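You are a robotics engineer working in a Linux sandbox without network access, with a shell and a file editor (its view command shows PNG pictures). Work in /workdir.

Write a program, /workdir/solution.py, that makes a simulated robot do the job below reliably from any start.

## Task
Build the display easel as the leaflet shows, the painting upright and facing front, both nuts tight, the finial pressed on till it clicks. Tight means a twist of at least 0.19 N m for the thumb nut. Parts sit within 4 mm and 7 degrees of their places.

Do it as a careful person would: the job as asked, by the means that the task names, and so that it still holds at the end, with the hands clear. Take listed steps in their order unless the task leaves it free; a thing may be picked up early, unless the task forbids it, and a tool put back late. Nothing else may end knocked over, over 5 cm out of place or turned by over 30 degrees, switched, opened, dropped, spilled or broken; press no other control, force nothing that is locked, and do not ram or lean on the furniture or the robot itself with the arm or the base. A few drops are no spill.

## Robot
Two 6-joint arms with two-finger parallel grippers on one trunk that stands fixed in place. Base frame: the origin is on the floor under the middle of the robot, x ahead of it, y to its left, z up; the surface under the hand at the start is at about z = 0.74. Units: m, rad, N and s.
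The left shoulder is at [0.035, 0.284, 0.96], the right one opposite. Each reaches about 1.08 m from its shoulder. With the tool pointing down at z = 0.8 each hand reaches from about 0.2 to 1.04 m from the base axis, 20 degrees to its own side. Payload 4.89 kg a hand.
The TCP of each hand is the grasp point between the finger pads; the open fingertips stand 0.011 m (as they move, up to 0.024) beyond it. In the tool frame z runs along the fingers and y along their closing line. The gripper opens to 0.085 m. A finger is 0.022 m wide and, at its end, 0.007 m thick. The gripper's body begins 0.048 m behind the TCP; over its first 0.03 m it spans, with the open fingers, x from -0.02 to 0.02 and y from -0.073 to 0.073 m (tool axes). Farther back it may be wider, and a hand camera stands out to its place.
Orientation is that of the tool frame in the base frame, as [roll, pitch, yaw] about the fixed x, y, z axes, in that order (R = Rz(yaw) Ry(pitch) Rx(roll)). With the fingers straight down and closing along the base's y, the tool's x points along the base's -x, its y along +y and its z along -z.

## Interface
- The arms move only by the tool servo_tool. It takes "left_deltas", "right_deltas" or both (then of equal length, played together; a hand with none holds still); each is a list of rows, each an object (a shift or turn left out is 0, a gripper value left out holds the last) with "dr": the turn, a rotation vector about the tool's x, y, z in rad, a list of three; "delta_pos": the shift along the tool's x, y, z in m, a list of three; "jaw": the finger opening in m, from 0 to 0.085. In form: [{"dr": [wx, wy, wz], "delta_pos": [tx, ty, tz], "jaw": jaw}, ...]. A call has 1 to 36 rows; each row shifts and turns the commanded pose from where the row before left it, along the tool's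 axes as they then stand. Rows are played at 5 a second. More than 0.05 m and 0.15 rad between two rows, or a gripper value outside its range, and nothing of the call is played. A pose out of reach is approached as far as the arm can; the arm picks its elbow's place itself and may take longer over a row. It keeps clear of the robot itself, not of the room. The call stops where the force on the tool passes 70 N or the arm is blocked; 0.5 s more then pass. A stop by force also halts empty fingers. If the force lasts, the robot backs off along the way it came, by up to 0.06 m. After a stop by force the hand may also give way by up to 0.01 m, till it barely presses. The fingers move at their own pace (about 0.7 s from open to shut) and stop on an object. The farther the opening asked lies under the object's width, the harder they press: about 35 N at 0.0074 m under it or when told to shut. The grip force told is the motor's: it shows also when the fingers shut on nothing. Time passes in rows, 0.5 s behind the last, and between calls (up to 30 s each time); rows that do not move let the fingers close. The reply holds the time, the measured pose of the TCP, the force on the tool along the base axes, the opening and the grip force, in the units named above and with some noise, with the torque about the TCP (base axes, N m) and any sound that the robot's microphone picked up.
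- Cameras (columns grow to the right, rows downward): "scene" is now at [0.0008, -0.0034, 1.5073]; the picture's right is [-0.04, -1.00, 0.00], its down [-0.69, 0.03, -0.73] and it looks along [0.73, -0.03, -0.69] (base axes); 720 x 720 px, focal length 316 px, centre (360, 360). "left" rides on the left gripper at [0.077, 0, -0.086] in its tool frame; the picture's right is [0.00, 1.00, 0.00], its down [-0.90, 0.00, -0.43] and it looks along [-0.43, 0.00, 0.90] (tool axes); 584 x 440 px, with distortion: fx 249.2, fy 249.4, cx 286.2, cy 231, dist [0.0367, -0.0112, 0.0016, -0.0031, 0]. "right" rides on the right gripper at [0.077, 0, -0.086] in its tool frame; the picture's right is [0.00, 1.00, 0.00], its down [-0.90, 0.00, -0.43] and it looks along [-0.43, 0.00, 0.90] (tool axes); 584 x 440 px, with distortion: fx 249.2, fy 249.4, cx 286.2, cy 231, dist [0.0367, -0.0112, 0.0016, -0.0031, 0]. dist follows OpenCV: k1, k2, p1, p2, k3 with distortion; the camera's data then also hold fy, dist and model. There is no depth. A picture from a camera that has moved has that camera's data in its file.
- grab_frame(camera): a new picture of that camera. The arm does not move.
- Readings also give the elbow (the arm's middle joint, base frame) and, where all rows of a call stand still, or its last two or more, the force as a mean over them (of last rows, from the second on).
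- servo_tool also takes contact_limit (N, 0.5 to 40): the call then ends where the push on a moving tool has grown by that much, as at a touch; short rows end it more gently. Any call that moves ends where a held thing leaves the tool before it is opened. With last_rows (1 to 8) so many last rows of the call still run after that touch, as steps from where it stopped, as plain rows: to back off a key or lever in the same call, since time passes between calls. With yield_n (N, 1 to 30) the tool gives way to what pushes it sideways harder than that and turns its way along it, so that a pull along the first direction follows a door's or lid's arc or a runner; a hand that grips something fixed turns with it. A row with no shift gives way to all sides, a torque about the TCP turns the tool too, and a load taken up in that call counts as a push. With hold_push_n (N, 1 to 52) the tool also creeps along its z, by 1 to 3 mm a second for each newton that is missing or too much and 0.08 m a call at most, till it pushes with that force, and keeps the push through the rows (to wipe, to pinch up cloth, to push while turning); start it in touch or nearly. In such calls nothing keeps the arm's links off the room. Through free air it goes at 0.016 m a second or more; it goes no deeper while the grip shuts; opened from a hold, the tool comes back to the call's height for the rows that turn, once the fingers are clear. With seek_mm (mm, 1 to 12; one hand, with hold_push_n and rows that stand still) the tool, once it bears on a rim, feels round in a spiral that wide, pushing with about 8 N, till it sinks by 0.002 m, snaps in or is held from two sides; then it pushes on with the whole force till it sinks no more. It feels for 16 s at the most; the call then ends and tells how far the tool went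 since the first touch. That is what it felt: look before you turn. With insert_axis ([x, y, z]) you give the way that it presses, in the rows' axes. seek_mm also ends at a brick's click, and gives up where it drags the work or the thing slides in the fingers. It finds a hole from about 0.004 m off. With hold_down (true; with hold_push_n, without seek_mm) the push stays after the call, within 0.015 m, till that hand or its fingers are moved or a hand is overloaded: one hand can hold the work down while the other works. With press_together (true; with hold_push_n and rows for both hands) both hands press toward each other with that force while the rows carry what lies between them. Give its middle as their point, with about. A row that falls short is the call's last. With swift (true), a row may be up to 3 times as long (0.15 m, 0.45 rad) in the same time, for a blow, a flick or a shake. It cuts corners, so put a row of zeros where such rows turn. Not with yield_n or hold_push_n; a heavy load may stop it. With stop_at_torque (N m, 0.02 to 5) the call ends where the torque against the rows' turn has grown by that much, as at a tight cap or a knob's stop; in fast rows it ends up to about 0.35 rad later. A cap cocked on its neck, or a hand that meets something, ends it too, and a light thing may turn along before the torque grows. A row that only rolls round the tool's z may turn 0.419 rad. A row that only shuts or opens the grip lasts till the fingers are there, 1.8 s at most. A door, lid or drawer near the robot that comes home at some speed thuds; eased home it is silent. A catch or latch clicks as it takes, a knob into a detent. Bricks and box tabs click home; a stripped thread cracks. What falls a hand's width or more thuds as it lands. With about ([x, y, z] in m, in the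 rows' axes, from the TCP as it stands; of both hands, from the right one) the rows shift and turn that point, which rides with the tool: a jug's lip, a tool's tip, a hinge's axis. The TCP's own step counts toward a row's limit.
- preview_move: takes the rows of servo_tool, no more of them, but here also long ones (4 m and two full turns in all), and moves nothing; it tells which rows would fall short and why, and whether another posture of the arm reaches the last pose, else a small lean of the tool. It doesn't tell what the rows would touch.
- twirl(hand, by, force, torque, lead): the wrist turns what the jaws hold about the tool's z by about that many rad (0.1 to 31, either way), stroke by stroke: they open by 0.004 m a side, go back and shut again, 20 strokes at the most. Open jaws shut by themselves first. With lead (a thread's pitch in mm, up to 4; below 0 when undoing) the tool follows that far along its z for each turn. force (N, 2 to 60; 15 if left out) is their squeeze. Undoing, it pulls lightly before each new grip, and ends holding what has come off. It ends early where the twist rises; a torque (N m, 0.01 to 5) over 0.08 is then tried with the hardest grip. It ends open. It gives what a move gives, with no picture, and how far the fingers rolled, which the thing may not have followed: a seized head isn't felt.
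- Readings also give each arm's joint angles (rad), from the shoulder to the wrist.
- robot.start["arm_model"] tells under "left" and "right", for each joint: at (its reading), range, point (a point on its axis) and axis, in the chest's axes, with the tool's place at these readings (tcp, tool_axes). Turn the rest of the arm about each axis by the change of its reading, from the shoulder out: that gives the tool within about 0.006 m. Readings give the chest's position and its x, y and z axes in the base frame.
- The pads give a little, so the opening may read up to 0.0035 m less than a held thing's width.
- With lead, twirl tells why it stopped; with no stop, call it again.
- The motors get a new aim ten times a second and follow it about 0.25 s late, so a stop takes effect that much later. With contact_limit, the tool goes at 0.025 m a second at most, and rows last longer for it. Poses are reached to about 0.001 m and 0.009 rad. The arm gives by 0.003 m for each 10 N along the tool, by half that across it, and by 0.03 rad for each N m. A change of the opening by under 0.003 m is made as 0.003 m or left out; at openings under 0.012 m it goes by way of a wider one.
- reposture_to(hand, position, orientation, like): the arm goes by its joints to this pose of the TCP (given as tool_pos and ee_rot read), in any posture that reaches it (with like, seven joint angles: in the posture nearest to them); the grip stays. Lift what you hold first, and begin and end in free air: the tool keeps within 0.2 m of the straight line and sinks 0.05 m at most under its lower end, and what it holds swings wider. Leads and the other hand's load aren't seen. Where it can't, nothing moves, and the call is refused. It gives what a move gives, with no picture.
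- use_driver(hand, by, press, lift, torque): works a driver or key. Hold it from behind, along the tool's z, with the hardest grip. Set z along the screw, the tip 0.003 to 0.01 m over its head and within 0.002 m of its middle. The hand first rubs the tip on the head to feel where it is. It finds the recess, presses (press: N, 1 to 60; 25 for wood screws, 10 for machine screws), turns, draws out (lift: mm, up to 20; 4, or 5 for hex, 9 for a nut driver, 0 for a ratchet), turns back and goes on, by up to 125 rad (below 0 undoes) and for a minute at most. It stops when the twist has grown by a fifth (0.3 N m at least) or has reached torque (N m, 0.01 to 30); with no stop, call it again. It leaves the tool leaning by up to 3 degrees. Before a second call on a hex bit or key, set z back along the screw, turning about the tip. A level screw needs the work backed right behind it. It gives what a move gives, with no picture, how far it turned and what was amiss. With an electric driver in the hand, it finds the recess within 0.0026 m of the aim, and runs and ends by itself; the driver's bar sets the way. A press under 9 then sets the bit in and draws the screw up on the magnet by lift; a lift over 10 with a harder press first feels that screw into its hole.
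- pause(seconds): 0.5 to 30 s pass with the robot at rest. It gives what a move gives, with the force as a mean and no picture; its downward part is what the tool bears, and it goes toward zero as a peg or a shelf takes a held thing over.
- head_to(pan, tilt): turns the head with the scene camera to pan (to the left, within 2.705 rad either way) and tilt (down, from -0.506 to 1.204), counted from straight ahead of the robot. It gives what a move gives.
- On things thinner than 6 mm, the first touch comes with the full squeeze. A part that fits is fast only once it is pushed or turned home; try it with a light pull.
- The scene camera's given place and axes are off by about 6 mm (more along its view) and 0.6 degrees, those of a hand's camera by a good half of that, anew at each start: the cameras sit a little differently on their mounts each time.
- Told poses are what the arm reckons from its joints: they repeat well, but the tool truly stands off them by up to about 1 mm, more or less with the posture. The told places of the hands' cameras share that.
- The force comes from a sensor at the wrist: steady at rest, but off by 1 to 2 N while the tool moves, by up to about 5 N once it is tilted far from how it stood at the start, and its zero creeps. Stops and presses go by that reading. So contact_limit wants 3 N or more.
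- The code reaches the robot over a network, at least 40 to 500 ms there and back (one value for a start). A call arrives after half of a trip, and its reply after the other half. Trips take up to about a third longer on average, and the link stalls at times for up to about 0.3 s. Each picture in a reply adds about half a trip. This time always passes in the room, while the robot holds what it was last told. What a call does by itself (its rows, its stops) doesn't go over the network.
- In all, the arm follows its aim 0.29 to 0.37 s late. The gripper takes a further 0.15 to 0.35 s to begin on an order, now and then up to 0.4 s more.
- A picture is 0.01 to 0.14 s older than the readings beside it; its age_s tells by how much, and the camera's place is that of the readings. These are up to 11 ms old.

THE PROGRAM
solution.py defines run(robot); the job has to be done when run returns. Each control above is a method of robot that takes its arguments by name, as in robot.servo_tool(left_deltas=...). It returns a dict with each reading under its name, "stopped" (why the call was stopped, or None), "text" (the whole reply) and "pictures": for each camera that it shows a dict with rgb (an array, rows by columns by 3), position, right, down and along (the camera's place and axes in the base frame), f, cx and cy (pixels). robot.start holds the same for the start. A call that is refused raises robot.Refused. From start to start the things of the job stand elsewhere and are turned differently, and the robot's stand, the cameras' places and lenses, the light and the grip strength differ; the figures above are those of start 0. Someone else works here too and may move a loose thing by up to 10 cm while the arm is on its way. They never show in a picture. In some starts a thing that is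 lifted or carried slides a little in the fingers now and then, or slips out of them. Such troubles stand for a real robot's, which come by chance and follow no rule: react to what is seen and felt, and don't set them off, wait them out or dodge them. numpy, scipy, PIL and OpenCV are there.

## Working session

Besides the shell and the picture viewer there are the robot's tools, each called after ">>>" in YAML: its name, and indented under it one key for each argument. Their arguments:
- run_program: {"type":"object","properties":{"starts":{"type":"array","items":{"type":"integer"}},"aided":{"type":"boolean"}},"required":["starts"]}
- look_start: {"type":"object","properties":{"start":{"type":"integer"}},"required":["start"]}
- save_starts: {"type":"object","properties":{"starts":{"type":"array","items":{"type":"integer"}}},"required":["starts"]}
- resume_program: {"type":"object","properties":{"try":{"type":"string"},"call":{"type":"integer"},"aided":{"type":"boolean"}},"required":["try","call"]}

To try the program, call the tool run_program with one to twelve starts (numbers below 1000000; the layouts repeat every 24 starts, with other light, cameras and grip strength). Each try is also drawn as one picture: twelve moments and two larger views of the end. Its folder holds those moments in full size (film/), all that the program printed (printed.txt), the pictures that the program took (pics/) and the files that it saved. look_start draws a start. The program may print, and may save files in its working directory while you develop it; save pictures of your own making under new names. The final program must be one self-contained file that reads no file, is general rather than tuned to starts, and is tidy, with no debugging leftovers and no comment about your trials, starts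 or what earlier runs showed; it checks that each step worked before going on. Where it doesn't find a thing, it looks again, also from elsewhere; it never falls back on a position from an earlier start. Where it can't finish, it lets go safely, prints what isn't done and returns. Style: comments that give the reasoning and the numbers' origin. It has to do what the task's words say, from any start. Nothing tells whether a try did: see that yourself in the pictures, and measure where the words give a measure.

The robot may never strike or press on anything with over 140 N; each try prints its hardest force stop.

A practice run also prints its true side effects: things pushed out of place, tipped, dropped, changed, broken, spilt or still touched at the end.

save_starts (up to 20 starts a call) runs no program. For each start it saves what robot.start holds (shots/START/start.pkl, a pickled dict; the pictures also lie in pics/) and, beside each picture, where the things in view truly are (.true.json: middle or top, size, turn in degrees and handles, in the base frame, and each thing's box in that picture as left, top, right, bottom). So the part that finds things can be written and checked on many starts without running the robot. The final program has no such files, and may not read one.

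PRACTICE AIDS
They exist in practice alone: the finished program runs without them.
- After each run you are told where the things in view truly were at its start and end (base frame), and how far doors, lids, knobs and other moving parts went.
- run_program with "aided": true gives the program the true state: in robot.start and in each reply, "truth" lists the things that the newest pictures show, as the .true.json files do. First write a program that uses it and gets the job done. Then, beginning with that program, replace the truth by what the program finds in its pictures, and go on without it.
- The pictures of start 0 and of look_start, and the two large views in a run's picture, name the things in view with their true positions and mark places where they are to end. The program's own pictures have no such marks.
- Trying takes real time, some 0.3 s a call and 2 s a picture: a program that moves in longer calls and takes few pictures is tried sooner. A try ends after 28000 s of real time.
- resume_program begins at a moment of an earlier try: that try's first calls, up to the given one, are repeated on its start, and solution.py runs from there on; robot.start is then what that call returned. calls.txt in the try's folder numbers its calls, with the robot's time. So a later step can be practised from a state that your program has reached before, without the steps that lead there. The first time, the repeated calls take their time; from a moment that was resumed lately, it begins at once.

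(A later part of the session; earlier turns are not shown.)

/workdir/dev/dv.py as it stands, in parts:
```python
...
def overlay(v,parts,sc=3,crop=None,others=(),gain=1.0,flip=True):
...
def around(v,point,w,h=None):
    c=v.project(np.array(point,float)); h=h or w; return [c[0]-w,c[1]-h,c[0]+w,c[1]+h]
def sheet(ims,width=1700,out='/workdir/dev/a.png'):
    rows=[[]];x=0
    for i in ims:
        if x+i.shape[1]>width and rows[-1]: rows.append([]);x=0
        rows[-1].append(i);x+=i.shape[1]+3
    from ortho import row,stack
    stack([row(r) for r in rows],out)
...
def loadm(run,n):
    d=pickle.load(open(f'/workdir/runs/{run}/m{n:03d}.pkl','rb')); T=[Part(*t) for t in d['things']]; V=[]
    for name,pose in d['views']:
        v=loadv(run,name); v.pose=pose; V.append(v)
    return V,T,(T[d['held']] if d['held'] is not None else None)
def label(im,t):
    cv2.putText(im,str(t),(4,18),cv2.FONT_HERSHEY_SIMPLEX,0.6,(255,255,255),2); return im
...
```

>>> resume_program:
  try: "runs/018_start4"
  call: 391
  aided: true

```text
start 4: the program ran to its end; ended at 1316 s after 201 calls; force stops 0; side effects: none; picture: runs/021_start4/film.png
truly, at the start (base frame, m): easel base middle [0.808, -0.054, 0.756], turned 20.0 degrees; easel upright middle [0.777, 0.099, 0.747], turned -98.0 degrees; easel upright middle [0.862, 0.209, 0.747], turned -88.0 degrees; easel mast middle [0.835, 0.265, 0.747], turned -88.0 degrees; ledge peg middle [0.893, -0.363, 0.751], turned -128.0 degrees; ledge peg middle [0.864, -0.401, 0.751], turned -128.0 degrees; easel ledge middle [0.706, -0.463, 0.751], turned 89.0 degrees; lighthouse painting middle [0.968, -0.265, 0.797], turned -80.0 degrees; canvas clamp middle [0.703, -0.28, 0.752], turned -111.0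 degrees; easel top rail middle [0.775, -0.334, 0.746], turned -91.0 degrees; thumb nut middle [0.789, 0.356, 0.747], turned -141.0 degrees; thumb nut middle [0.855, 0.309, 0.747], turned -96.0 degrees; mast finial middle [0.973, 0.345, 0.754], turned -124.0 degrees; peg rest middle [0.875, -0.38, 0.745], turned -128.0 degrees; canvas holder middle [0.968, -0.265, 0.752], turned -80.0 degrees
truly, at the end (base frame, m): easel base middle [0.706, -0.049, 0.756], turned -90.0 degrees; easel upright middle [0.731, 0.036, 0.858], turned -90.0 degrees; easel upright middle [0.73, -0.134, 0.859], turned -92.0 degrees; easel mast middle [0.729, -0.048, 0.867], turned -90.0 degrees; ledge peg middle [0.703, 0.036, 0.798], turned -90.0 degrees; ledge peg middle [0.703, -0.133, 0.799], turned -93.0 degrees; easel ledge middle [0.716, -0.049, 0.816], turned -90.0 degrees; lighthouse painting middle [0.708, -0.052, 0.865], turned -90.0 degrees; canvas clamp middle [0.719, -0.047, 0.92], turned -90.0 degrees; easel top rail middle [0.729, -0.048, 0.952], turned 90.0 degrees; thumb nut middle [0.73, 0.037, 0.964], turned -90.0 degrees; thumb nut middle [0.73, -0.133, 0.965], turned -90.0 degrees; mast finial middle [0.728, -0.046, 0.99], turned 149.0 degrees; peg rest middle [0.877, -0.378, 0.745], turned -128.0 degrees
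0.05, -0.0, 3.27] [-0.2 -1.9  0.5] [0.24, 0.0, 0.43]
[0.0, 0.0, 0.2, 0.01, 0.0, 5.27] [-0.4 -1.9  0.4] [0.25, -0.05, 0.44]
[0.0, 0.0, 0.2, 0.01, 0.0, 7.05] [-0.1 -1.9  0.2] [0.25, 0.01, 0.49]
[0.0, 0.0, 0.3, -0.0, 0.0, 8.94] [-0.3 -1.9  0.3] [0.26, -0.03, 0.48]
[0.05, -0.08, 0.3, 0.01, 0.01, 10.94] [-0.2 -1.7  0.2] [0.24, -0.04, 0.51]
[545]  meas nut 0.77 e[1,-1,0] hand  base [0.4 0.6 0.2] 0.52
[546] == done rightnut call 546 t=1246
[546] pick finial left 3 [973. 346. 754.] z [ 0.1  0.1 -1. ]  t=1246
[548]  look True 0.42 fill 1.00 [0.4 0.6 0. ]
[550]  look True 0.41 fill 1.00 [-0.  0.  0.]
[553]  look True 0.34 fill 1.00 [-0.1  0.6  0. ]
[555]  held 24.3
[562]  meas finial 0.42 e[0,1,0] hand [-0.9 -0.8  1.2 -0.   0.  -0. ] base [-0.8 -1.1 -0.3] 0.74
[568]  meas finial 0.42 e[0,1,0] hand [ 0.1  0.2  0.1  0.  -0.   0. ] base [ 0.  -0.5 -0. ] 0.75
[574]  meas finial 0.42 e[0,0,0] hand [-0.   0.  -0.3  0.  -0.  -0. ] base [-0.1 -0.1 -0. ] 0.75
[575]  push short 12.8 dF [0.2 0.2 1.8]
finial 4 0.8182988626091117 [0.1 0.6 1.9] 24.299999999999997
[577]  meas finial 0.43 e[0,0,0] hand [-0.1  0.  -0.6  0.   0.   0. ] base [-0.2  0.1 -0. ] 0.74
[578]  push short 12.1 dF [-0.3  0.   0.2]
finial 10 0.11668438865291897 [-0.2  0.6  2.1] 24.299999999999997
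[580]  meas finial 0.38 e[0,1,0] hand [ 0.   0.1 -0.2 -0.   0.  -0. ] base [ 0.   0.2 -0. ] 0.74
[581] SOUND ['heard: snap']
[581]  push short 10.4 dF [ 0.4  0.1 16.7]
finial 20 -1.6096075013417366 [ 0.2  0.7 18.8] 24.299999999999997
[583]  meas finial 0.43 e[0,1,0] hand [-0.5 -0.5  0.4  0.  -0.   0. ] base [-0.1 -0.3  0. ] 0.76
[584]  push short 4.1 dF [ 0.4 -9.   5.6]
finial 30 -7.9154698698681605 [ 0.6 -8.3 24.4] 23.900000000000002
[586]  meas finial 0.27 e[0,0,-10] hand [ 1.4  0.9 -1.3 -0.  -0.   0. ] base [-0.6  0.1  0.1] 0.67
[590]  meas finial 0.29 e[1,-1,-9] hand  base [0.7 0.3 0. ] 0.69
[592] == done finial call 592 t=1316
[592] {'left upright': [0.0, -0.4, -0.2, 0.1, -0.2, 0.7], 'mast': [0.4, -0.3, -0.3, 0.7, -1.1, -1.2], 'right upright': [-0.2, -0.9, -0.7, -0.5, 0.5, -1.6], 'right peg': [0.9, -2.9, -0.4, 9.8, 0.3, 0.6], 'left peg': [-2.9, -3.1, -3.5, 8.9, 0.4, 4.9], 'ledge': [0.3, 1.0, 0.5, 5.9, -0.7, 0.1], 'painting': [2.6, 0.3, 0.8, 2.2, -0.6, -0.2], 'clamp': [-1.5, -2.5, 2.2, -2.1, -0.0, -0.0], 'rail': [-0.9, -1.5, 0.5, 0.8, -0.3, -0.0], 'left nut': [-0.6, -1.2, 0.3, -0.8, -0.9, 0.1], 'right nut': [-2.4, -2.4, -0.3, 0.1, -0.6, 0.0], 'finial': [-1.0, -2.9, -10.3, -3.1, -0.5, -0.3]}
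[592] end t=1316 cpu=26
```

```bash
cd /workdir; head -62 runs/021_start4/printed.txt | cut -c1-150
```

```text
[391] pick nut left 3 [790. 357. 747.] z [ 0.  0. -1.]  t=698
[400]  held 25.6
[407]  meas nut 0.39 e[-1,1,1] hand [ 0.5  0.5  0.2  0.  -0.   0. ] base [-0.9  0.9  0.1] 0.65
[413]  meas nut 0.42 e[-1,1,1] hand [ 0. -0.  0. -0.  0. -0.] base [-0.4 -0.   0. ] 0.59
[416]  meas nut 0.44 e[-1,1,1] hand [ 0.  -0.  -0.1 -0.  -0.  -0. ] base [-0.   0.1  0.1] 0.57
[419]  meas nut 0.48 e[-1,1,1] hand [-0.1 -0.1  0.1  0.   0.  -0. ] base [ 0.3 -0.1 -0. ] 0.59
[421]  push short 8.3 dF [ 0.  -0.7  1.7]
[429]  meas nut 0.48 e[-1,1,1] hand [-0.2 -0.1 -0.   0.   0.   0. ] base [-0.1  0.4 -0. ] 0.66
[435]  meas nut 0.42 e[-1,1,0] hand [ 0.2  0.1 -0.1  0.   0.   0. ] base [-0.2 -0.1  0.1] 0.58
[441]  meas nut 0.43 e[-2,1,0] hand [-0.1 -0.1 -0.2  0.   0.   0. ] base [ 0.2 -0.  -0. ] 0.58
[447]  meas nut 0.46 e[-1,1,1] hand [ 0.2  0.2  0.3  0.  -0.  -0. ] base [-0.1 -0.1  0.1] 0.62
[450]  meas nut 0.47 e[-1,1,1] hand [-0.1 -0.1 -0.3 -0.   0.  -0. ] base [-0.   0.1 -0.1] 0.57
[452]  push short 2.8 dF [ 0.4 -0.4  0.7]
[0.07, -0.03, 4.88, 0.18, -0.01, 64.05] [0.7 0.3 3.3] [0.04, -0.01, 0.04]
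[460] twirl {'stopped': None, 'fingers rolled': 15.882, 'strokes': 6}
[1.37, 0.98, 4.0, 0.58, 0.55, 9.57] [ 0.5  0.8 -0.1] [-0.07, 0.02, 0.01] 863.6
[461] twirl {'stopped': None, 'fingers rolled': 15.708, 'strokes': 6}
[2.96, 1.61, 6.59, -0.25, 0.65, 8.83] [ 0.5 -0.1 -0.2] [0.03, 0.0, 0.01] 927.8
[462] twirl {'stopped': 'the twist at the wrist rose to the torque asked for', 'fingers rolled': 1.379, 'strokes': 3}
[2.68, 1.2, 6.79, -0.66, 0.43, -83.71] [0.6 0.2 0.2] [-0.02, 0.04, 0.01] 952.1
[0.0, 0.0, 0.0, 0.0, 0.0, -0.0] [0.9 0.5 0.2] [-0.08, 0.07, 0.01]
[0.17, 0.14, 0.0, 0.12, -0.13, 1.49] [0.8 0.6 0.4] [0.02, 0.05, 0.23]
[-0.22, 0.05, 0.0, 0.24, 0.04, 3.09] [0.7 2.9 0.7] [0.01, 0.05, 0.36]
[-0.02, 0.1, 0.1, 0.08, 0.01, 5.39] [1.  0.8 0.5] [-0.04, 0.09, 0.32]
[0.06, 0.22, 0.2, 0.2, -0.11, 7.28] [0.8 0.6 0.8] [-0.03, 0.0, 0.32]
[-0.19, -0.04, 0.2, 0.04, -0.14, 9.51] [0.2 0.3 0. ] [0.0, 0.11, 0.26]
[-0.22, 0.05, 0.3, 0.05, -0.16, 11.8] [ 0.7  0.4 -0.2] [0.0, 0.06, 0.11]
[474]  meas nut 0.64 e[1,0,1] hand  base [ 0.1  0.  -0.3] 0.69
[475] == done leftnut call 475 t=970
[475] pick nut left 3 [855. 310. 747.] z [ 0.  0. -1.]  t=970
[484]  held 26.0
[488] pick nut right 0 [640. 275. 747.] z [ 0.  0. -1.]  t=994
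[499]  held 25.6
[507]  meas nut 0.43 e[0,0,1] hand [ 0.1  0.7  1.4 -0.  -0.  -0. ] base [ 0.2  0.1 -0.1] 0.67
[513]  meas nut 0.53 e[0,0,0] hand [-0.  -0.4 -0.5 -0.  -0.   0. ] base [-0.1 -0.2  0.1] 0.62
[519]  meas nut 0.47 e[0,0,0] hand [-0.  -0.4  0.1  0.  -0.  -0. ] base [-0.  0.  0.] 0.63
[524]  meas nut 0.51 e[-1,0,0] hand [ 0.1  0.1 -0.4  0.   0.   0. ] base [-0.  -0.1 -0. ] 0.61
[526]  push short 3.0 dF [ 0.  -0.1  1.1]
[-0.24, 0.55, 4.71, 0.11, 0.13, 64.26] [ 0.4 -1.6  0.4] [0.29, -0.33, 0.02]
[531] twirl {'stopped': None, 'fingers rolled': 15.882, 'strokes': 6}
[0.74, 2.21, 2.71, 0.29, 0.28, 9.4] [-0.6 -1.7  0.6] [0.26, -0.1, 0.0] 1139.9
[532] twirl {'stopped': None, 'fingers rolled': 15.708, 'strokes': 6}
[1.09, 2.96, 5.21, 0.3, 0.22, 8.88] [-0.1 -2.   0.1] [0.31, -0.01, -0.02] 1205.1
[533] twirl {'stopped': 'the twist at the wrist rose to the torque asked for', 'fingers rolled': 1.396, 'strokes': 3}
[1.82, 3.4, 5.61, 0.13, 0.21, -70.59] [-0.1 -1.2  0.8] [0.22, -0.02, 0.0] 1229.0
[0.0, 0.0, 0.0, -0.0, -0.0, 0.0] [-0.3 -1.3  1.4] [0.22, 0.06, 0.02]
[0.0, 0.0, 0.1, -0.0, 0.0, 1.55] [ 0.2 -1.8  0.5] [0.27, 0.02, 0.26]
[0.0, 0.0, 0.2, -0.05, -0.0, 3.27] [-0.2 -1.9  0.5] [0.24, 0.0, 0.43]
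[0.0, 0.0, 0.2, 0.01, 0.0, 5.27] [-0.4 -1.9  0.4] [0.25, -0.05, 0.44]
[0.0, 0.0, 0.2, 0.01, 0.0, 7.05] [-0.1 -1.9  0.2] [0.25, 0.01, 0.49]
[0.0, 0.0, 0.3, -0.0, 0.0, 8.94] [-0.3 -1.9  0.3] [0.26, -0.03, 0.48]
[0.05, -0.08, 0.3, 0.01, 0.01, 10.94] [-0.2 -1.7  0.2] [0.24, -0.04, 0.51]
[545]  meas nut 0.77 e[1,-1,0] hand  base [0.4 0.6 0.2] 0.52
[546] == done rightnut call 546 t=1246
[546] pick finial left 3 [973. 346. 754.] z [ 0.1  0.1 -1. ]  t=1246
[548]  look True 0.42 fill 1.00 [0.4 0.6 0. ]
[550]  look True 0.41 fill 1.00 [-0.  0.  0.]
[553]  look True 0.34 fill 1.00 [-0.1  0.6  0. ]
[555]  held 24.3
[562]  meas finial 0.42 e[0,1,0] hand [-0.9 -0.8  1.2 -0.   0.  -0. ] base [-0.8 -1.1 -0.3] 0.74
[568]  meas finial 0.42 e[0,1,0] hand [ 0.1  0.2  0.1  0.  -0.   0. ] base [ 0.  -0.5 -0. ] 0.75
[574]  meas finial 0.42 e[0,0,0] hand [-0.   0.  -0.3  0.  -0.  -0. ] base [-0.1 -0.1 -0. ] 0.75
```

```bash
cd /workdir/dev; export OMP_NUM_THREADS=1 OPENBLAS_NUM_THREADS=1; python -c "
from dv import *
ims=[]
for n in (574,583,590):
  V,T,H=loadm('021_start4',n); f=[t for t in T if t.kind=='finial'][0]
  v=[v for v in V if v.camera=='right'][0]
  ims.append(label(overlay(v,T,4,around(v,[728,-47,985],50),gain=1.5),v.name))
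ims.append(overlay(v,[],4,around(v,[728,-47,985],50),gain=1.5))
sheet(ims,1650)"
```

```text
(no output)
```

View /workdir/dev/a.png

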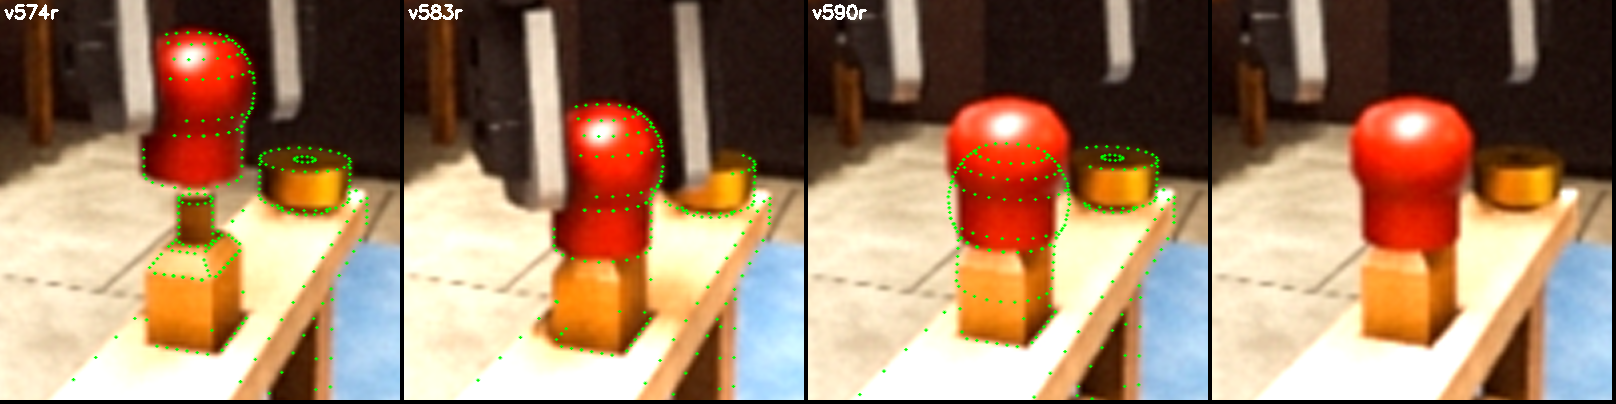

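```bash
cd /workdir; wc -l src/*; cat src/a_geometry.py src/b_parts.py
```

```text
  252 src/a_geometry.py
   62 src/b_parts.py
   92 src/c_arm.py
  185 src/d_vision.py
  140 src/e_find.py
  204 src/f_motion.py
  136 src/g_grasp.py
  195 src/h_table.py
  173 src/i_build.py
   94 src/j_insert.py
   38 src/k_run.py
 1571 total
"""Builds the display easel with two arms.

The base is first turned to face the robot. Each part is then looked at, picked up and held just
off its seat, where both hand cameras measure it against the easel; it is put in, and the result is
checked before the next step. All measuring is done by fitting the parts' edges to the pictures.

Lengths are in mm and angles in degrees, except where the robot's interface is spoken to.
A pose is a 4 x 4 matrix; in the robot's base frame unless another frame is named.
"""
import itertools
from dataclasses import dataclass

import cv2
import numpy as np
from numpy.linalg import inv, norm
from scipy.spatial.transform import Rotation


class Trouble(Exception):
    """A step did not go as planned; it may be tried again."""


class Astray(Trouble):
    """A part has left the fingers, or is not where it was last seen."""

    def __init__(self, part):
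        super().__init__(f'the {part.kind} is not where it should be')
        self.part = part


# ------------------------------------------------------------------------------------------------
# Poses and boxes
# ------------------------------------------------------------------------------------------------

def frame(axes=None, origin=(0, 0, 0)):
    pose = np.eye(4)
    if axes is not None:
        pose[:3, :3] = axes
    pose[:3, 3] = origin
    return pose


def shift(x=0, y=0, z=0):
    return frame(origin=(x, y, z))


def _turn(i, j, angle):
    pose = np.eye(4)
    pose[i, i] = pose[j, j] = np.cos(np.radians(angle))
    pose[j, i] = np.sin(np.radians(angle))
    pose[i, j] = -pose[j, i]
    return pose


def rx(angle):
    return _turn(1, 2, angle)


def ry(angle):
    return _turn(2, 0, angle)


def rz(angle):
    return _turn(0, 1, angle)


def twist(six):
    """The pose for a shift (first three) and a rotation vector (last three)."""
    return frame(Rotation.from_rotvec(six[3:], degrees=True).as_matrix(), six[:3])


def difference(start, end):
    """Shift and rotation vector that lead from one pose to another, in the first one's axes."""
    step = inv(start) @ end
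    return np.r_[step[:3, 3], Rotation.from_matrix(step[:3, :3]).as_rotvec(degrees=True)]


def apply(pose, points):
    return np.asarray(points, float) @ pose[:3, :3].T + pose[:3, 3]


def unit(vectors):
    return vectors / np.maximum(norm(vectors, axis=-1, keepdims=True), 1e-9)


def heading(vector):
    return np.degrees(np.arctan2(vector[1], vector[0]))


CORNERS = np.array(list(itertools.product((-1, 1), repeat=3)))


class Boxes:
    """A set of boxes, each given by the pose of its middle and its half sizes."""

    def __init__(self, poses=(), halves=()):
        self.poses = np.reshape(poses, (-1, 4, 4))
        self.halves = np.reshape(halves, (-1, 3))

    def __add__(self, other):
        return Boxes(np.r_[self.poses, other.poses], np.r_[self.halves, other.halves])

    def moved(self, pose):
        return Boxes(pose @ self.poses, self.halves)

    def corners(self):
        return (np.einsum('nij,nkj->nki', self.poses[:, :3, :3], CORNERS * self.halves[:, None])
                + self.poses[:, None, :3, 3])

    def gap(self, other, far=60):
        """The least distance between two sets, by separating axes; below 0 where they overlap."""
        mine, theirs = self.corners(), other.corners()
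        apart = np.maximum(mine.min(1)[:, None] - theirs.max(1), theirs.min(1) - mine.max(1)[:, None])
        i, j = np.nonzero(apart.max(2) < far)
        if not len(i):
            return far
        a, b = self.poses[i, :3, :3].transpose(0, 2, 1), other.poses[j, :3, :3].transpose(0, 2, 1)
        axes = unit(np.concatenate([a, b, np.cross(a[:, :, None], b[:, None]).reshape(-1, 9, 3)], 1))
        between = self.poses[i, :3, 3] - other.poses[j, :3, 3]
        gaps = (np.abs(axes @ between[..., None])
                - np.abs(axes @ a.transpose(0, 2, 1)) @ self.halves[i, :, None]
                - np.abs(axes @ b.transpose(0, 2, 1)) @ other.halves[j, :, None])[..., 0]
        gaps[norm(axes, axis=2) < 0.5] = -np.inf
        return min(far, gaps.max(1).min())

    def hide(self, eye, points, grow=0.0):
        """Which points are hidden from the eye. The last 2 mm of a sight line do not count, so
        that a part is not hidden by what it rests on."""
        rays = points - eye
        rays = rays - 2 * unit(rays)
        hidden = np.zeros(len(points), bool)
        lengths = norm(rays, axis=1)
        for pose, half in zip(self.poses, self.halves + grow):
            to_box = pose[:3, 3] - eye
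            close = np.flatnonzero(rays @ to_box > lengths * np.sqrt(max(to_box @ to_box - half @ half, 0)))
            start, way = -to_box @ pose[:3, :3], rays[close] @ pose[:3, :3] + 1e-9
            near, far = (-half - start) / way, (half - start) / way
            enter, leave = np.minimum(near, far).max(1), np.maximum(near, far).min(1)
            hidden[close] |= (enter < leave) & (enter < 1) & (enter > 0)
        return hidden


# ------------------------------------------------------------------------------------------------
# Shapes
# ------------------------------------------------------------------------------------------------

def along(length):
    """Where an edge is sampled, as fractions of its length. Short edges are sampled more densely,
    as holes and ends tell the most."""
    count = int(np.ceil(1.4 * np.sqrt(length)))
    return (np.arange(count) + 1) / (count + 1)


class Block:
    """A cuboid, from a range for each axis (one number r stands for -r to r). With a taper, its
    top face is set in by that much on all sides."""

    def __init__(self, x, y, z, pose=np.eye(4), taper=0):
        low, high = np.array([(-r, r) if np.isscalar(r) else r for r in (x, y, z)], float).T
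        self.pose, self.half, self.taper = pose @ shift(*(low + high) / 2), (high - low) / 2, taper
        self.box = Boxes(self.pose, self.half)

    def _half_at(self, height):
        return self.half - self.taper * (height / self.half[2] + 1) / 2 * [1, 1, 0]

    def contains(self, points):
        points = apply(inv(self.pose), points)
        return (np.abs(points) < self._half_at(points[..., 2:])).all(-1)

    def edges(self):
        corners = apply(self.pose, CORNERS * self._half_at(CORNERS[:, 2:] * self.half[2]))
        for a, b in itertools.combinations(range(8), 2):
            if np.abs(CORNERS[a] - CORNERS[b]).sum() == 2:
                start, end = corners[[a, b]]
                for fraction in along(norm(end - start)):
                    yield start + fraction * (end - start), unit(end - start)

    def outline(self, eye):
        return ()


class Round:
    """A body of revolution about its own z, from a list of (height, radius)."""

    def __init__(self, profile, pose=np.eye(4)):
        self.profile, self.pose = np.array(profile, float), pose
        heights, radius = self.profile[:, 0], self.profile[:, 1].max()
        self.box = Block(radius, radius, (heights[0], heights[-1]), pose).box

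    def contains(self, points):
        x, y, z = np.moveaxis(apply(inv(self.pose), points), -1, 0)
        return np.hypot(x, y) < np.interp(z, *self.profile.T, left=0, right=0)

    def edges(self):
        for height, radius in self.profile:
            for angle in np.linspace(0, 360, int(7 * np.sqrt(radius)), endpoint=False):
                point = self.pose @ rz(angle) @ shift(radius, 0, height)
                yield point[:3, 3], point[:3, 1]

    def outline(self, eye):
        """Points where the sight line grazes the curved surface."""
        eye = apply(inv(self.pose), eye)
        heights, radii = self.profile.T
        slopes = np.diff(radii) / np.diff(heights)
        cosines = (radii[:-1] + slopes * (eye[2] - heights[:-1])) / max(norm(eye[:2]), 1e-6)
        angles = np.degrees(np.arccos(np.clip(cosines, -1, 1)))
        for side, k in itertools.product((-1, 1), range(len(angles))):
            turned = self.pose @ rz(heading(eye) + side * angles[k])
            start, end = apply(turned, [(radii[k], 0, heights[k]), (radii[k + 1], 0, heights[k + 1])])
            for fraction in along(norm(end - start)) if abs(cosines[k]) < 1 else ():
                yield start + fraction * (end - start), unit(end - start)
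            # From one cone to the next, the outline runs along the rim between them.
            for angle in np.arange(angles[k - 1] + 5, angles[k], 10) if k else ():
                point = self.pose @ rz(heading(eye) + side * angle) @ shift(radii[k], 0, heights[k])
                yield point[:3, 3], point[:3, 1]


class Shape:
    """Solids less holes, with sample points on the edges that a camera can see."""

    def __init__(self, solids, holes=()):
        self.solids, self.holes = solids, holes
        self.boxes = sum((solid.box for solid in solids), Boxes())
        corners = self.boxes.corners().reshape(-1, 3)
        self.middle = (corners.min(0) + corners.max(0)) / 2
        samples = np.array([sample for body in (*solids, *holes) for sample in body.edges()])
        # Of twelve probes round a true edge, neither none, nor half, nor all lie in the solid.
        share = self._probe(samples).sum(1)
        self.samples = samples[(share > 0) & (share != 6) & (share < 12)]
        scattered = np.random.default_rng(0).uniform(corners.min(0), corners.max(0), (400, 3))
        self.inside = scattered[self.contains(scattered[:, None] + CORNERS).all(1)]

    def contains(self, points):
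        inside = np.any([solid.contains(points) for solid in self.solids], 0)
        for hole in self.holes:
            inside &= ~hole.contains(points)
        return inside

    def _probe(self, samples):
        points, ways = samples[:, 0], samples[:, 1]
        first = unit(np.cross(ways, np.eye(3)[np.abs(ways).argmin(1)]))
        angles = np.radians(np.arange(15, 360, 30))[:, None]
        ring = np.cos(angles) * first[:, None] + np.sin(angles) * np.cross(ways, first)[:, None]
        return self.contains(points[:, None] + 0.2 * ring)

    def seen_from(self, eye):
        """Points and directions of the edges that the shape itself does not hide from the eye."""
        outline = [sample for solid in self.solids for sample in solid.outline(eye)]
        samples = np.r_[self.samples, np.reshape(outline, (-1, 2, 3))]
        steps = np.geomspace(0.8, 80, 16)[:, None]
        sight = samples[:, :1] + steps * unit(eye - samples[:, :1])
        return samples[~self.contains(sight).any(1)].transpose(1, 0, 2)


# ------------------------------------------------------------------------------------------------
# The kit. Sizes were measured in close views of the parts. A part's own axes are those of the
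# easel it ends up in: x to the right, y to the back, z up.
# ------------------------------------------------------------------------------------------------

TABLE = 740          # height of the table's top, as the task gives it
POST_X = 85          # the outer sockets lie this far from the middle one
POST_Y = 25          # and all three this far behind the middle of the base
SOCKET_FLOOR = 8
BASE_TOP = 32
PEG_HOLE = 52        # heights on an upright, from its foot
SHOULDER = 197.6
STUD_TIP = 220
MAST_TOP = 229       # heights on the mast
PIN_TIP = 238
LEAN = 10            # of the ledge's floor, and so of the painting

SHAPES = {
    'base': Shape([Block(120, 75, (0, BASE_TOP))],
                  [hole for x in (-POST_X, 0, POST_X) for hole in (
                      Block(10.2, 7.2, (SOCKET_FLOOR, BASE_TOP - 1.5), shift(x, POST_Y)),
                      Block(10.2, 7.2, (BASE_TOP - 1.5, BASE_TOP), shift(x, POST_Y), taper=-1.5))]),
    'upright': Shape([Block(10, 7, (0, SHOULDER)), Round([(SHOULDER, 3), (STUD_TIP, 3)])],
                     [Round([(-7, 4), (7, 4)], shift(z=PEG_HOLE) @ rx(90))]),
    'mast': Shape([Block(10, 7, (0, MAST_TOP - 4)), Block(10, 7, (MAST_TOP - 4, MAST_TOP), taper=3),
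                   Round([(MAST_TOP, 3.5), (PIN_TIP, 3.5)])]),
    'peg': Shape([Round([(-53, 7), (-52, 7.8), (-40, 7.8), (-39, 7)], rx(-90)),
                  Round([(-39, 5.5), (0, 5.5)], rx(-90)),
                  Round([(0, 3.7), (16.5, 3.7), (17.5, 2.7)], rx(-90))]),
    'ledge': Shape([Block(21, (-7.5, 16), (0, 20)), Block(110, (-16, -7.5), (0, 20)),
                    Block(110, (-36.5, -16), (0, 6)), Block(110, 10.4, (-6, 0), shift(0, -26.2, 9.8) @ rx(-LEAN)),
                    Block(110, (-43, -36.5), (0, 22))], [Block(10.4, 7.4, (0, 20))]),
    'clamp': Shape([Block(21, 16, (8.5, 24)), Block(21, (9, 16), (0, 8.5)), Block(26, (-36, -16), (8.5, 24)),
                    Block(26, (-36, -28.5), (0, 8.5))], [Block(10.4, 7.4, (8.5, 24))]),
    'rail': Shape([Block(105, 15, (0, 12))],
                  [Block(10.6, 7.6, (0, 12))] + [Round([(0, 3.5), (12, 3.5)], shift(x)) for x in (-POST_X, POST_X)]),
    'nut': Shape([Round([(0, 7.5), (3, 7.5)]), Round([(3, 12.8), (14, 12.8)])], [Round([(0, 3), (14, 3)])]),
    'finial': Shape([Round([(0, 10), (10.5, 10)]),
                     Round([(10.5, 10), (14, 11.9), (18, 12.5), (22, 11.9), (25.5, 10), (28, 7.4)])]),
    'painting': Shape([Block(75.5, 8, (0, 101.3))]),
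    # Not of the kit: the painting's holder, the pegs' rest and the leaflet.
    'holder': Shape([Block(50, 30, (0, 6)), Block(50, (-18, -10), (6, 23.5)), Block(50, (10, 18), (6, 23.5))]),
    'rest': Shape([Block(45, 16, (0, 6))] + [Block((6, 9), 16, (6, 11), shift(x) @ rz(angle))
                                             for x in (-24, 24) for angle in (0, 180)]),
    'leaflet': Shape([Block(210, (0, 3), (0, 290), rx(-24)), Block(150, (20, 190), (0, 30))]),
    'leaflet edge': Shape([Block(210, 15, (0, 10))]),
}


class Part:
    def __init__(self, kind, pose):
        self.kind, self.shape, self.pose = kind, SHAPES[kind], pose

    @property
    def boxes(self):
        return self.shape.boxes.moved(self.pose)

    @property
    def middle(self):
        return apply(self.pose, self.shape.middle)
```

```bash
cd /workdir; cat src/c_arm.py src/d_vision.py
```

```text
# ------------------------------------------------------------------------------------------------
# The arms' geometry. Lengths and joint ranges are those of robot.start['arm_model']; the right
# arm is the mirror image of the left one.
# ------------------------------------------------------------------------------------------------

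SHOULDER_AXIS = shift(60, 420, 960)
UPPER_ARM, FOREARM, WRIST_SIDE, WRIST_FORE, WRIST_TO_TCP = 425, 392, 134, 100, 242
JOINT_LOW = np.array([-170, -95, 2, -66, 0, -175])      # the fifth joint is kept to one side
JOINT_HIGH = np.array([170, 112, 164, 273, 170, 175])
FLANGE = frame([[-1, 0, 0], [0, 0, -1], [0, -1, 0]])
MIRROR = {'left': np.eye(4), 'right': np.diag([1., -1, 1, 1])}
FULL_OPEN = 85
PAD_HALF = 11


def pointing(yaw=0, tilt=0):
    """Tool axes with the fingers down, then tilted forward and turned to the left."""
    return rz(yaw) @ ry(180 - tilt)


def arm_frames(side, joints):
    """Frames at the shoulder, the elbow, the three wrist joints and the TCP."""
    q0, q1, q2, q3, q4, q5 = joints
    shoulder = SHOULDER_AXIS @ rz(-q0) @ ry(q1)
    elbow = shoulder @ shift(z=UPPER_ARM) @ ry(q2)
    first = elbow @ shift(z=FOREARM) @ ry(-q3)
    second = first @ shift(y=-WRIST_SIDE)
    third = second @ shift(WRIST_FORE) @ rx(q4)
    tcp = third @ ry(q5) @ FLANGE @ shift(z=WRIST_TO_TCP)
    return MIRROR[side] @ np.array([shoulder, elbow, first, second, third, tcp]) @ MIRROR[side]


def solve_joints(side, pose):
    """The joint angles (elbow up) for a pose of the TCP, or None where it is out of reach."""
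    wrist = inv(SHOULDER_AXIS) @ MIRROR[side] @ pose @ MIRROR[side] @ shift(z=-WRIST_TO_TCP)
    radius = norm(wrist[:2, 3])
    if radius < 2 * WRIST_SIDE:
        return None
    q0 = -heading(wrist[:, 3]) - np.degrees(np.arcsin(WRIST_SIDE / radius))
    wrist = rz(q0) @ wrist
    q4 = np.degrees(np.arccos(np.clip(-wrist[1, 2], -1, 1)))
    pitch = np.degrees(np.arctan2(-wrist[0, 2], -wrist[2, 2]))
    x, _, z = wrist[:3, 3] - apply(ry(pitch), (WRIST_FORE, 0, 0))
    cosine = (x * x + z * z - UPPER_ARM ** 2 - FOREARM ** 2) / (2 * UPPER_ARM * FOREARM)
    if abs(cosine) > 1:
        return None
    q2 = np.degrees(np.arccos(cosine))
    q1 = heading((z, x)) - heading((UPPER_ARM + FOREARM * cosine, FOREARM * np.sqrt(1 - cosine ** 2)))
    roll = (ry(pitch) @ rx(q4)).T @ wrist @ FLANGE.T
    return np.array([q0, q1, q2, q1 + q2 - pitch, q4, heading(roll[0, [0, 2]])])


def joint_margin(joints):
    """How far the arm is from a joint's end, from being stretched out and from a straight wrist."""
    if joints is None:
        return -np.inf
    return min((joints - JOINT_LOW).min(), (JOINT_HIGH - joints).min(), joints[2] - 10, joints[4] - 12)


def fingertip(opening):
    """How far the fingertips stand beyond the TCP: they swing on links 57.5 mm long."""
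    return np.sqrt(57.5 ** 2 - (opening / 2 - 5.7) ** 2) - 33


def finger_boxes(opening):
    """Pads, their carriers, and the links behind them, in the tool's frame."""
    inner, tip = opening / 2, fingertip(opening)
    sizes = [(PAD_HALF, (inner, inner + 7.5), (tip - 38, tip)),
             (8, (inner + 7.5, inner + 13), (tip - 50, tip - 5)),
             (13.5, (inner, inner + 30), (tip - 58, tip - 36)),
             (13.5, (20, 58 + opening / 6), (-92, tip - 50)),
             (19.5, (min(inner, 17) - 3, inner + 8), (-75, tip - 48))]
    return sum((Block(*size, rz(angle)).box for size in sizes for angle in (0, 180)), Boxes())


# Palm, round body (as an octagon), the plug on its back, the camera and the camera's stalk.
HAND_BODY = sum((block.box for block in [
    Block(30, 38, (-90, -52)), Block(39, 16, (-320, -80)), Block(16, 39, (-320, -80)),
    Block(39, 16, (-320, -80), rz(45)), Block(16, 39, (-320, -80), rz(45)),
    Block((-55, -30), 20, (-120, -60)), Block(18, 18, (-36, 0), shift(77, 0, -86) @ ry(-25.5)),
    Block((35, 80), 12, (-128, -102))]), Boxes())


def link_boxes(side, joints):
    """Upper arm, forearm and wrist housings."""
    shoulder, elbow, first, second = arm_frames(side, joints)[:4]
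    inward = (-200, 0) if side == 'left' else (0, 200)
    across = (-180, 60) if side == 'left' else (-60, 180)
    return (Block(60, inward, (0, UPPER_ARM + 60), shoulder).box + Block(50, 50, (0, FOREARM), elbow).box
            + Block(45, across, 45, first).box + Block((-60, WRIST_FORE + 45), 45, 45, second).box)


# ------------------------------------------------------------------------------------------------
# Measuring: parts' edges are fitted to pictures
# ------------------------------------------------------------------------------------------------

class View:
    """A picture, the pose of its camera, and the robot's own boxes that may hide things in it."""

    def __init__(self, camera, picture, mount, robot_boxes):
        self.camera, self.robot_boxes = camera, robot_boxes
        axes = Rotation.from_matrix(np.column_stack([picture[k] for k in ('right', 'down', 'along')]))
        self.pose = frame(axes.as_matrix(), 1000 * np.asarray(picture['position'])) @ mount
        self.focal = np.array([picture['f'], picture.get('fy', picture['f'])])
        self.centre = np.array([picture['cx'], picture['cy']])
        self.lens = picture.get('dist', np.zeros(5))
        self.rgb = cv2.GaussianBlur(np.asarray(picture['rgb'], np.float32), (0, 0), 0.6)
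        self.size = np.array(self.rgb.shape[1::-1])

    @property
    def eye(self):
        return self.pose[:3, 3]

    def project(self, points):
        """Pixel places; points outside the lens's field are sent far off the picture."""
        local = apply(inv(self.pose), points)
        x, y = np.moveaxis(local[..., :2] / np.maximum(local[..., 2:], 1e-3), -1, 0)
        k1, k2, p1, p2, k3 = self.lens
        r2 = np.minimum(x * x + y * y, 3.0)
        scale = 1 + r2 * (k1 + r2 * (k2 + r2 * k3))
        bent = np.stack([x * scale + 2 * p1 * x * y + p2 * (r2 + 2 * x * x),
                         y * scale + 2 * p2 * x * y + p1 * (r2 + 2 * y * y)], -1)
        return np.where(r2[..., None] < 3.0, bent * self.focal + self.centre, -1000)

    def covers(self, pixels, border=3):
        return ((pixels > border) & (pixels < self.size - 1 - border)).all(-1)

    def sample(self, pixels, image=None):
        pixels = np.asarray(pixels, np.float32)
        return cv2.remap(self.rgb if image is None else image, pixels[..., 0], pixels[..., 1],
                         cv2.INTER_LINEAR, borderMode=cv2.BORDER_REPLICATE)

    def edges_of(self, part, others):
        """Points and directions of those edges of the part that this picture should show."""
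        points, ways = part.shape.seen_from(apply(inv(part.pose), self.eye))
        points, ways = apply(part.pose, points), ways @ part.pose[:3, :3].T
        keep = self.covers(self.project(points))
        points, ways = points[keep], ways[keep]
        near = sum((other.boxes for other in others if other is not part), Boxes())
        keep = ~(self.robot_boxes.hide(self.eye, points, grow=1.5) | near.hide(self.eye, points))
        keep &= norm(np.cross(ways, unit(points - self.eye)), axis=1) > 0.2     # not seen end on
        return points[keep], ways[keep]

    def filled(self, part):
        """The share of a part's place that shows wood, brass or red, and not the blue table."""
        points = apply(part.pose, part.shape.inside)
        pixels = self.project(points)
        seen = self.covers(pixels) & ~self.robot_boxes.hide(self.eye, points, grow=1.5)
        red, _, blue = self.sample(pixels[None])[0, seen].T
        return (red > 1.1 * blue).mean() if seen.any() else 0

    def edges_near(self, pixels, normals, reach):
        """The strongest colour steps along each normal: their offsets in pixels and their weights."""
        offsets = np.arange(-reach - 1.5, reach + 1.6, 0.5)
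        sideways = np.stack([normals[:, 1], -normals[:, 0]], 1)
        line = pixels[:, None] + offsets[:, None] * normals[:, None]
        colour = np.mean([self.sample(line + s * sideways[:, None]) for s in (-1.2, 0, 1.2)], 0)
        step = norm(colour[:, 2:] - colour[:, :-2], axis=2)
        before, here, after = step[:, :-2], step[:, 1:-1], step[:, 2:]
        strength = np.where((here > before) & (here >= after), here, 0) / np.sqrt(4 * colour[:, 2:-2].mean(2) + 40)
        places = offsets[2:-2] + 0.25 * (after - before) / np.maximum(2 * here - before - after, 1e-6)
        best = np.argsort(-strength, 1)[:, :5]
        strength = np.take_along_axis(strength, best, 1)
        # Grain and wood figure give steps of about 0.2, true edges of 1 and more.
        return np.take_along_axis(places, best, 1), strength ** 2 / (strength ** 2 + 0.6 ** 2)


class Freedom:
    """How far some parts or views may be off together: standard deviations of a shift along, and
    a turn about, the axes of a frame. Without a frame, each item moves in its own axes."""

    def __init__(self, items, spread, axes=None):
        self.items, self.spread, self.axes = list(items), np.array(spread, float), axes
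        self.used = np.zeros(6)     # the correction made so far, in standard deviations

    def effect(self, item, points, pulls):
        """Pixels by which each edge point moves across its edge, per standard deviation."""
        axes = item.pose if self.axes is None else self.axes
        turning = np.radians(np.cross(points - axes[:3, 3], pulls))
        return np.c_[pulls @ axes[:3, :3], turning @ axes[:3, :3]] * self.spread

    def move(self, amount):
        self.used += amount
        for item in self.items:
            axes = item.pose if self.axes is None else self.axes
            item.pose = axes @ twist(amount * self.spread) @ inv(axes) @ item.pose


def lying(part, reach=4.0):
    """The freedom of a loose part on the table. Pegs and the painting rest on low stands, on
    which they may also tip."""
    spread = {'peg': (reach, reach, 2, 2, 0, reach), 'painting': (reach, reach, 0.3, 0.5, 0, reach)}
    return Freedom([part], spread.get(part.kind, (reach, reach, 0, 0, 0, reach)),
                   shift(*part.middle) @ rz(heading(np.cross(part.pose[:3, 1], (0, 0, 1)))))


class Fit:
    """Moves parts and views, within their freedoms, until the parts' edges lie on the pictures'.

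    A random search over each freedom finds the right edges; least squares then settles on them.
    """

    PIXEL_NOISE = 0.7       # generous, since neighbouring samples of an edge err alike

    def __init__(self, views, parts, freedoms, others=(), search=True):
        self.views, self.parts, self.freedoms = views, parts, freedoms
        self.others = [*parts, *(other for other in others if other not in parts)]
        self.random = np.random.default_rng(0)
        for reach in (20, 8) if search else (5,):
            self._gather(reach)
            step = np.zeros(6 * len(freedoms))
            for index in range(len(freedoms)) if search else ():
                self._search(step, slice(6 * index, 6 * index + 6), reach)
            self._settle(step, (1.5, 1.0) if search else (3.0, 2.0, 1.5, 1.0))
        self._gather(3)
        self._settle(np.zeros(6 * len(freedoms)), (1.0, 0.8, 0.8))

    def _gather(self, reach):
        found = [[np.zeros((0, columns)) for columns in (6 * len(self.freedoms), 3, 5, 5)]]
        self.owners = []
        for view, part in itertools.product(self.views, self.parts):
            points, ways = view.edges_of(part, self.others)
            if not len(points):
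                continue
            pixels = view.project(points)
            normals = unit(view.project(points + 0.1 * ways) - pixels) @ [[0, 1], [-1, 0]]
            pulls = np.stack([((view.project(points + 0.1 * axis) - pixels) * normals).sum(1) * 10
                              for axis in np.eye(3)], 1)
            effects = np.hstack([freedom.effect(part, points, pulls) if part in freedom.items
                                 else -freedom.effect(view, points, pulls) if view in freedom.items
                                 else np.zeros((len(points), 6)) for freedom in self.freedoms])
            found.append([effects, pulls, *view.edges_near(pixels, normals, reach)])
            self.owners += [part] * len(points)
        self.effects, self.pulls, self.places, self.weights = map(np.vstack, zip(*found))
        self.used = np.concatenate([freedom.used for freedom in self.freedoms])

    def _search(self, step, columns, reach):
        rows = np.flatnonzero(np.abs(self.effects[:, columns]).sum(1))
        rows = rows[::1 + len(rows) // 500]
        if not len(rows):
            return
        effects = self.effects[rows, columns]
        places = self.places[rows] - (self.effects[rows] @ step)[:, None]
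        grid = np.arange(-reach, reach + 0.1, 0.25)
        best, scatter = np.zeros(6), np.eye(6) * (1.0 if reach > 10 else 0.3)
        for blur in (3.0, 2.0, 1.5, 1.0, 1.0) if reach > 10 else (1.5, 1.0, 1.0):
            table = (self.weights[rows, None] * np.exp(-0.5 * ((grid[:, None] - places[:, None]) / blur) ** 2)).max(2)
            tries = np.r_[[best], self.random.multivariate_normal(best, scatter, 800)]
            cells = np.clip(np.rint((tries @ effects.T + reach) * 4), 0, len(grid) - 1).astype(int)
            scores = table[np.arange(len(rows)), cells].sum(1) / max(len(rows), 60)
            scores -= 0.004 * ((self.used[columns] + tries) ** 2).sum(1)
            leaders = tries[np.argsort(-scores)[:25]]
            best, scatter = leaders[0], np.cov(leaders.T) + 1e-4 * np.eye(6)
        step[columns] = best

    def _settle(self, step, blurs):
        rows = np.arange(len(self.places))
        for blur in np.repeat(blurs, 2):
            misses = self.places - (self.effects @ step)[:, None]
            support = self.weights * np.exp(-0.5 * (misses / blur) ** 2)
            chosen = support.argmax(1) if len(rows) else rows
            self.support = support[rows, chosen]
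            weighted = self.effects.T * self.support / self.PIXEL_NOISE ** 2
            step = np.linalg.solve(weighted @ self.effects + np.eye(len(step)),
                                   weighted @ self.places[rows, chosen] - self.used)
        for freedom, amount in zip(self.freedoms, step.reshape(-1, 6)):
            freedom.move(amount)

    def agreement(self, part):
        """From 0 to 1: how well the pictures bear out the edges of the part that they should show.
        The worst of the part's three axes counts, or a bar slid along itself would pass."""
        mine = np.array([owner is part for owner in self.owners], bool)
        support, shares = self.support[mine], (unit(self.pulls[mine]) @ part.pose[:3, :3]) ** 2
        overall = support.sum() / max(len(support), 15)
        return ((support @ shares + 3 * overall) / (shares.sum(0) + 3)).min()
```

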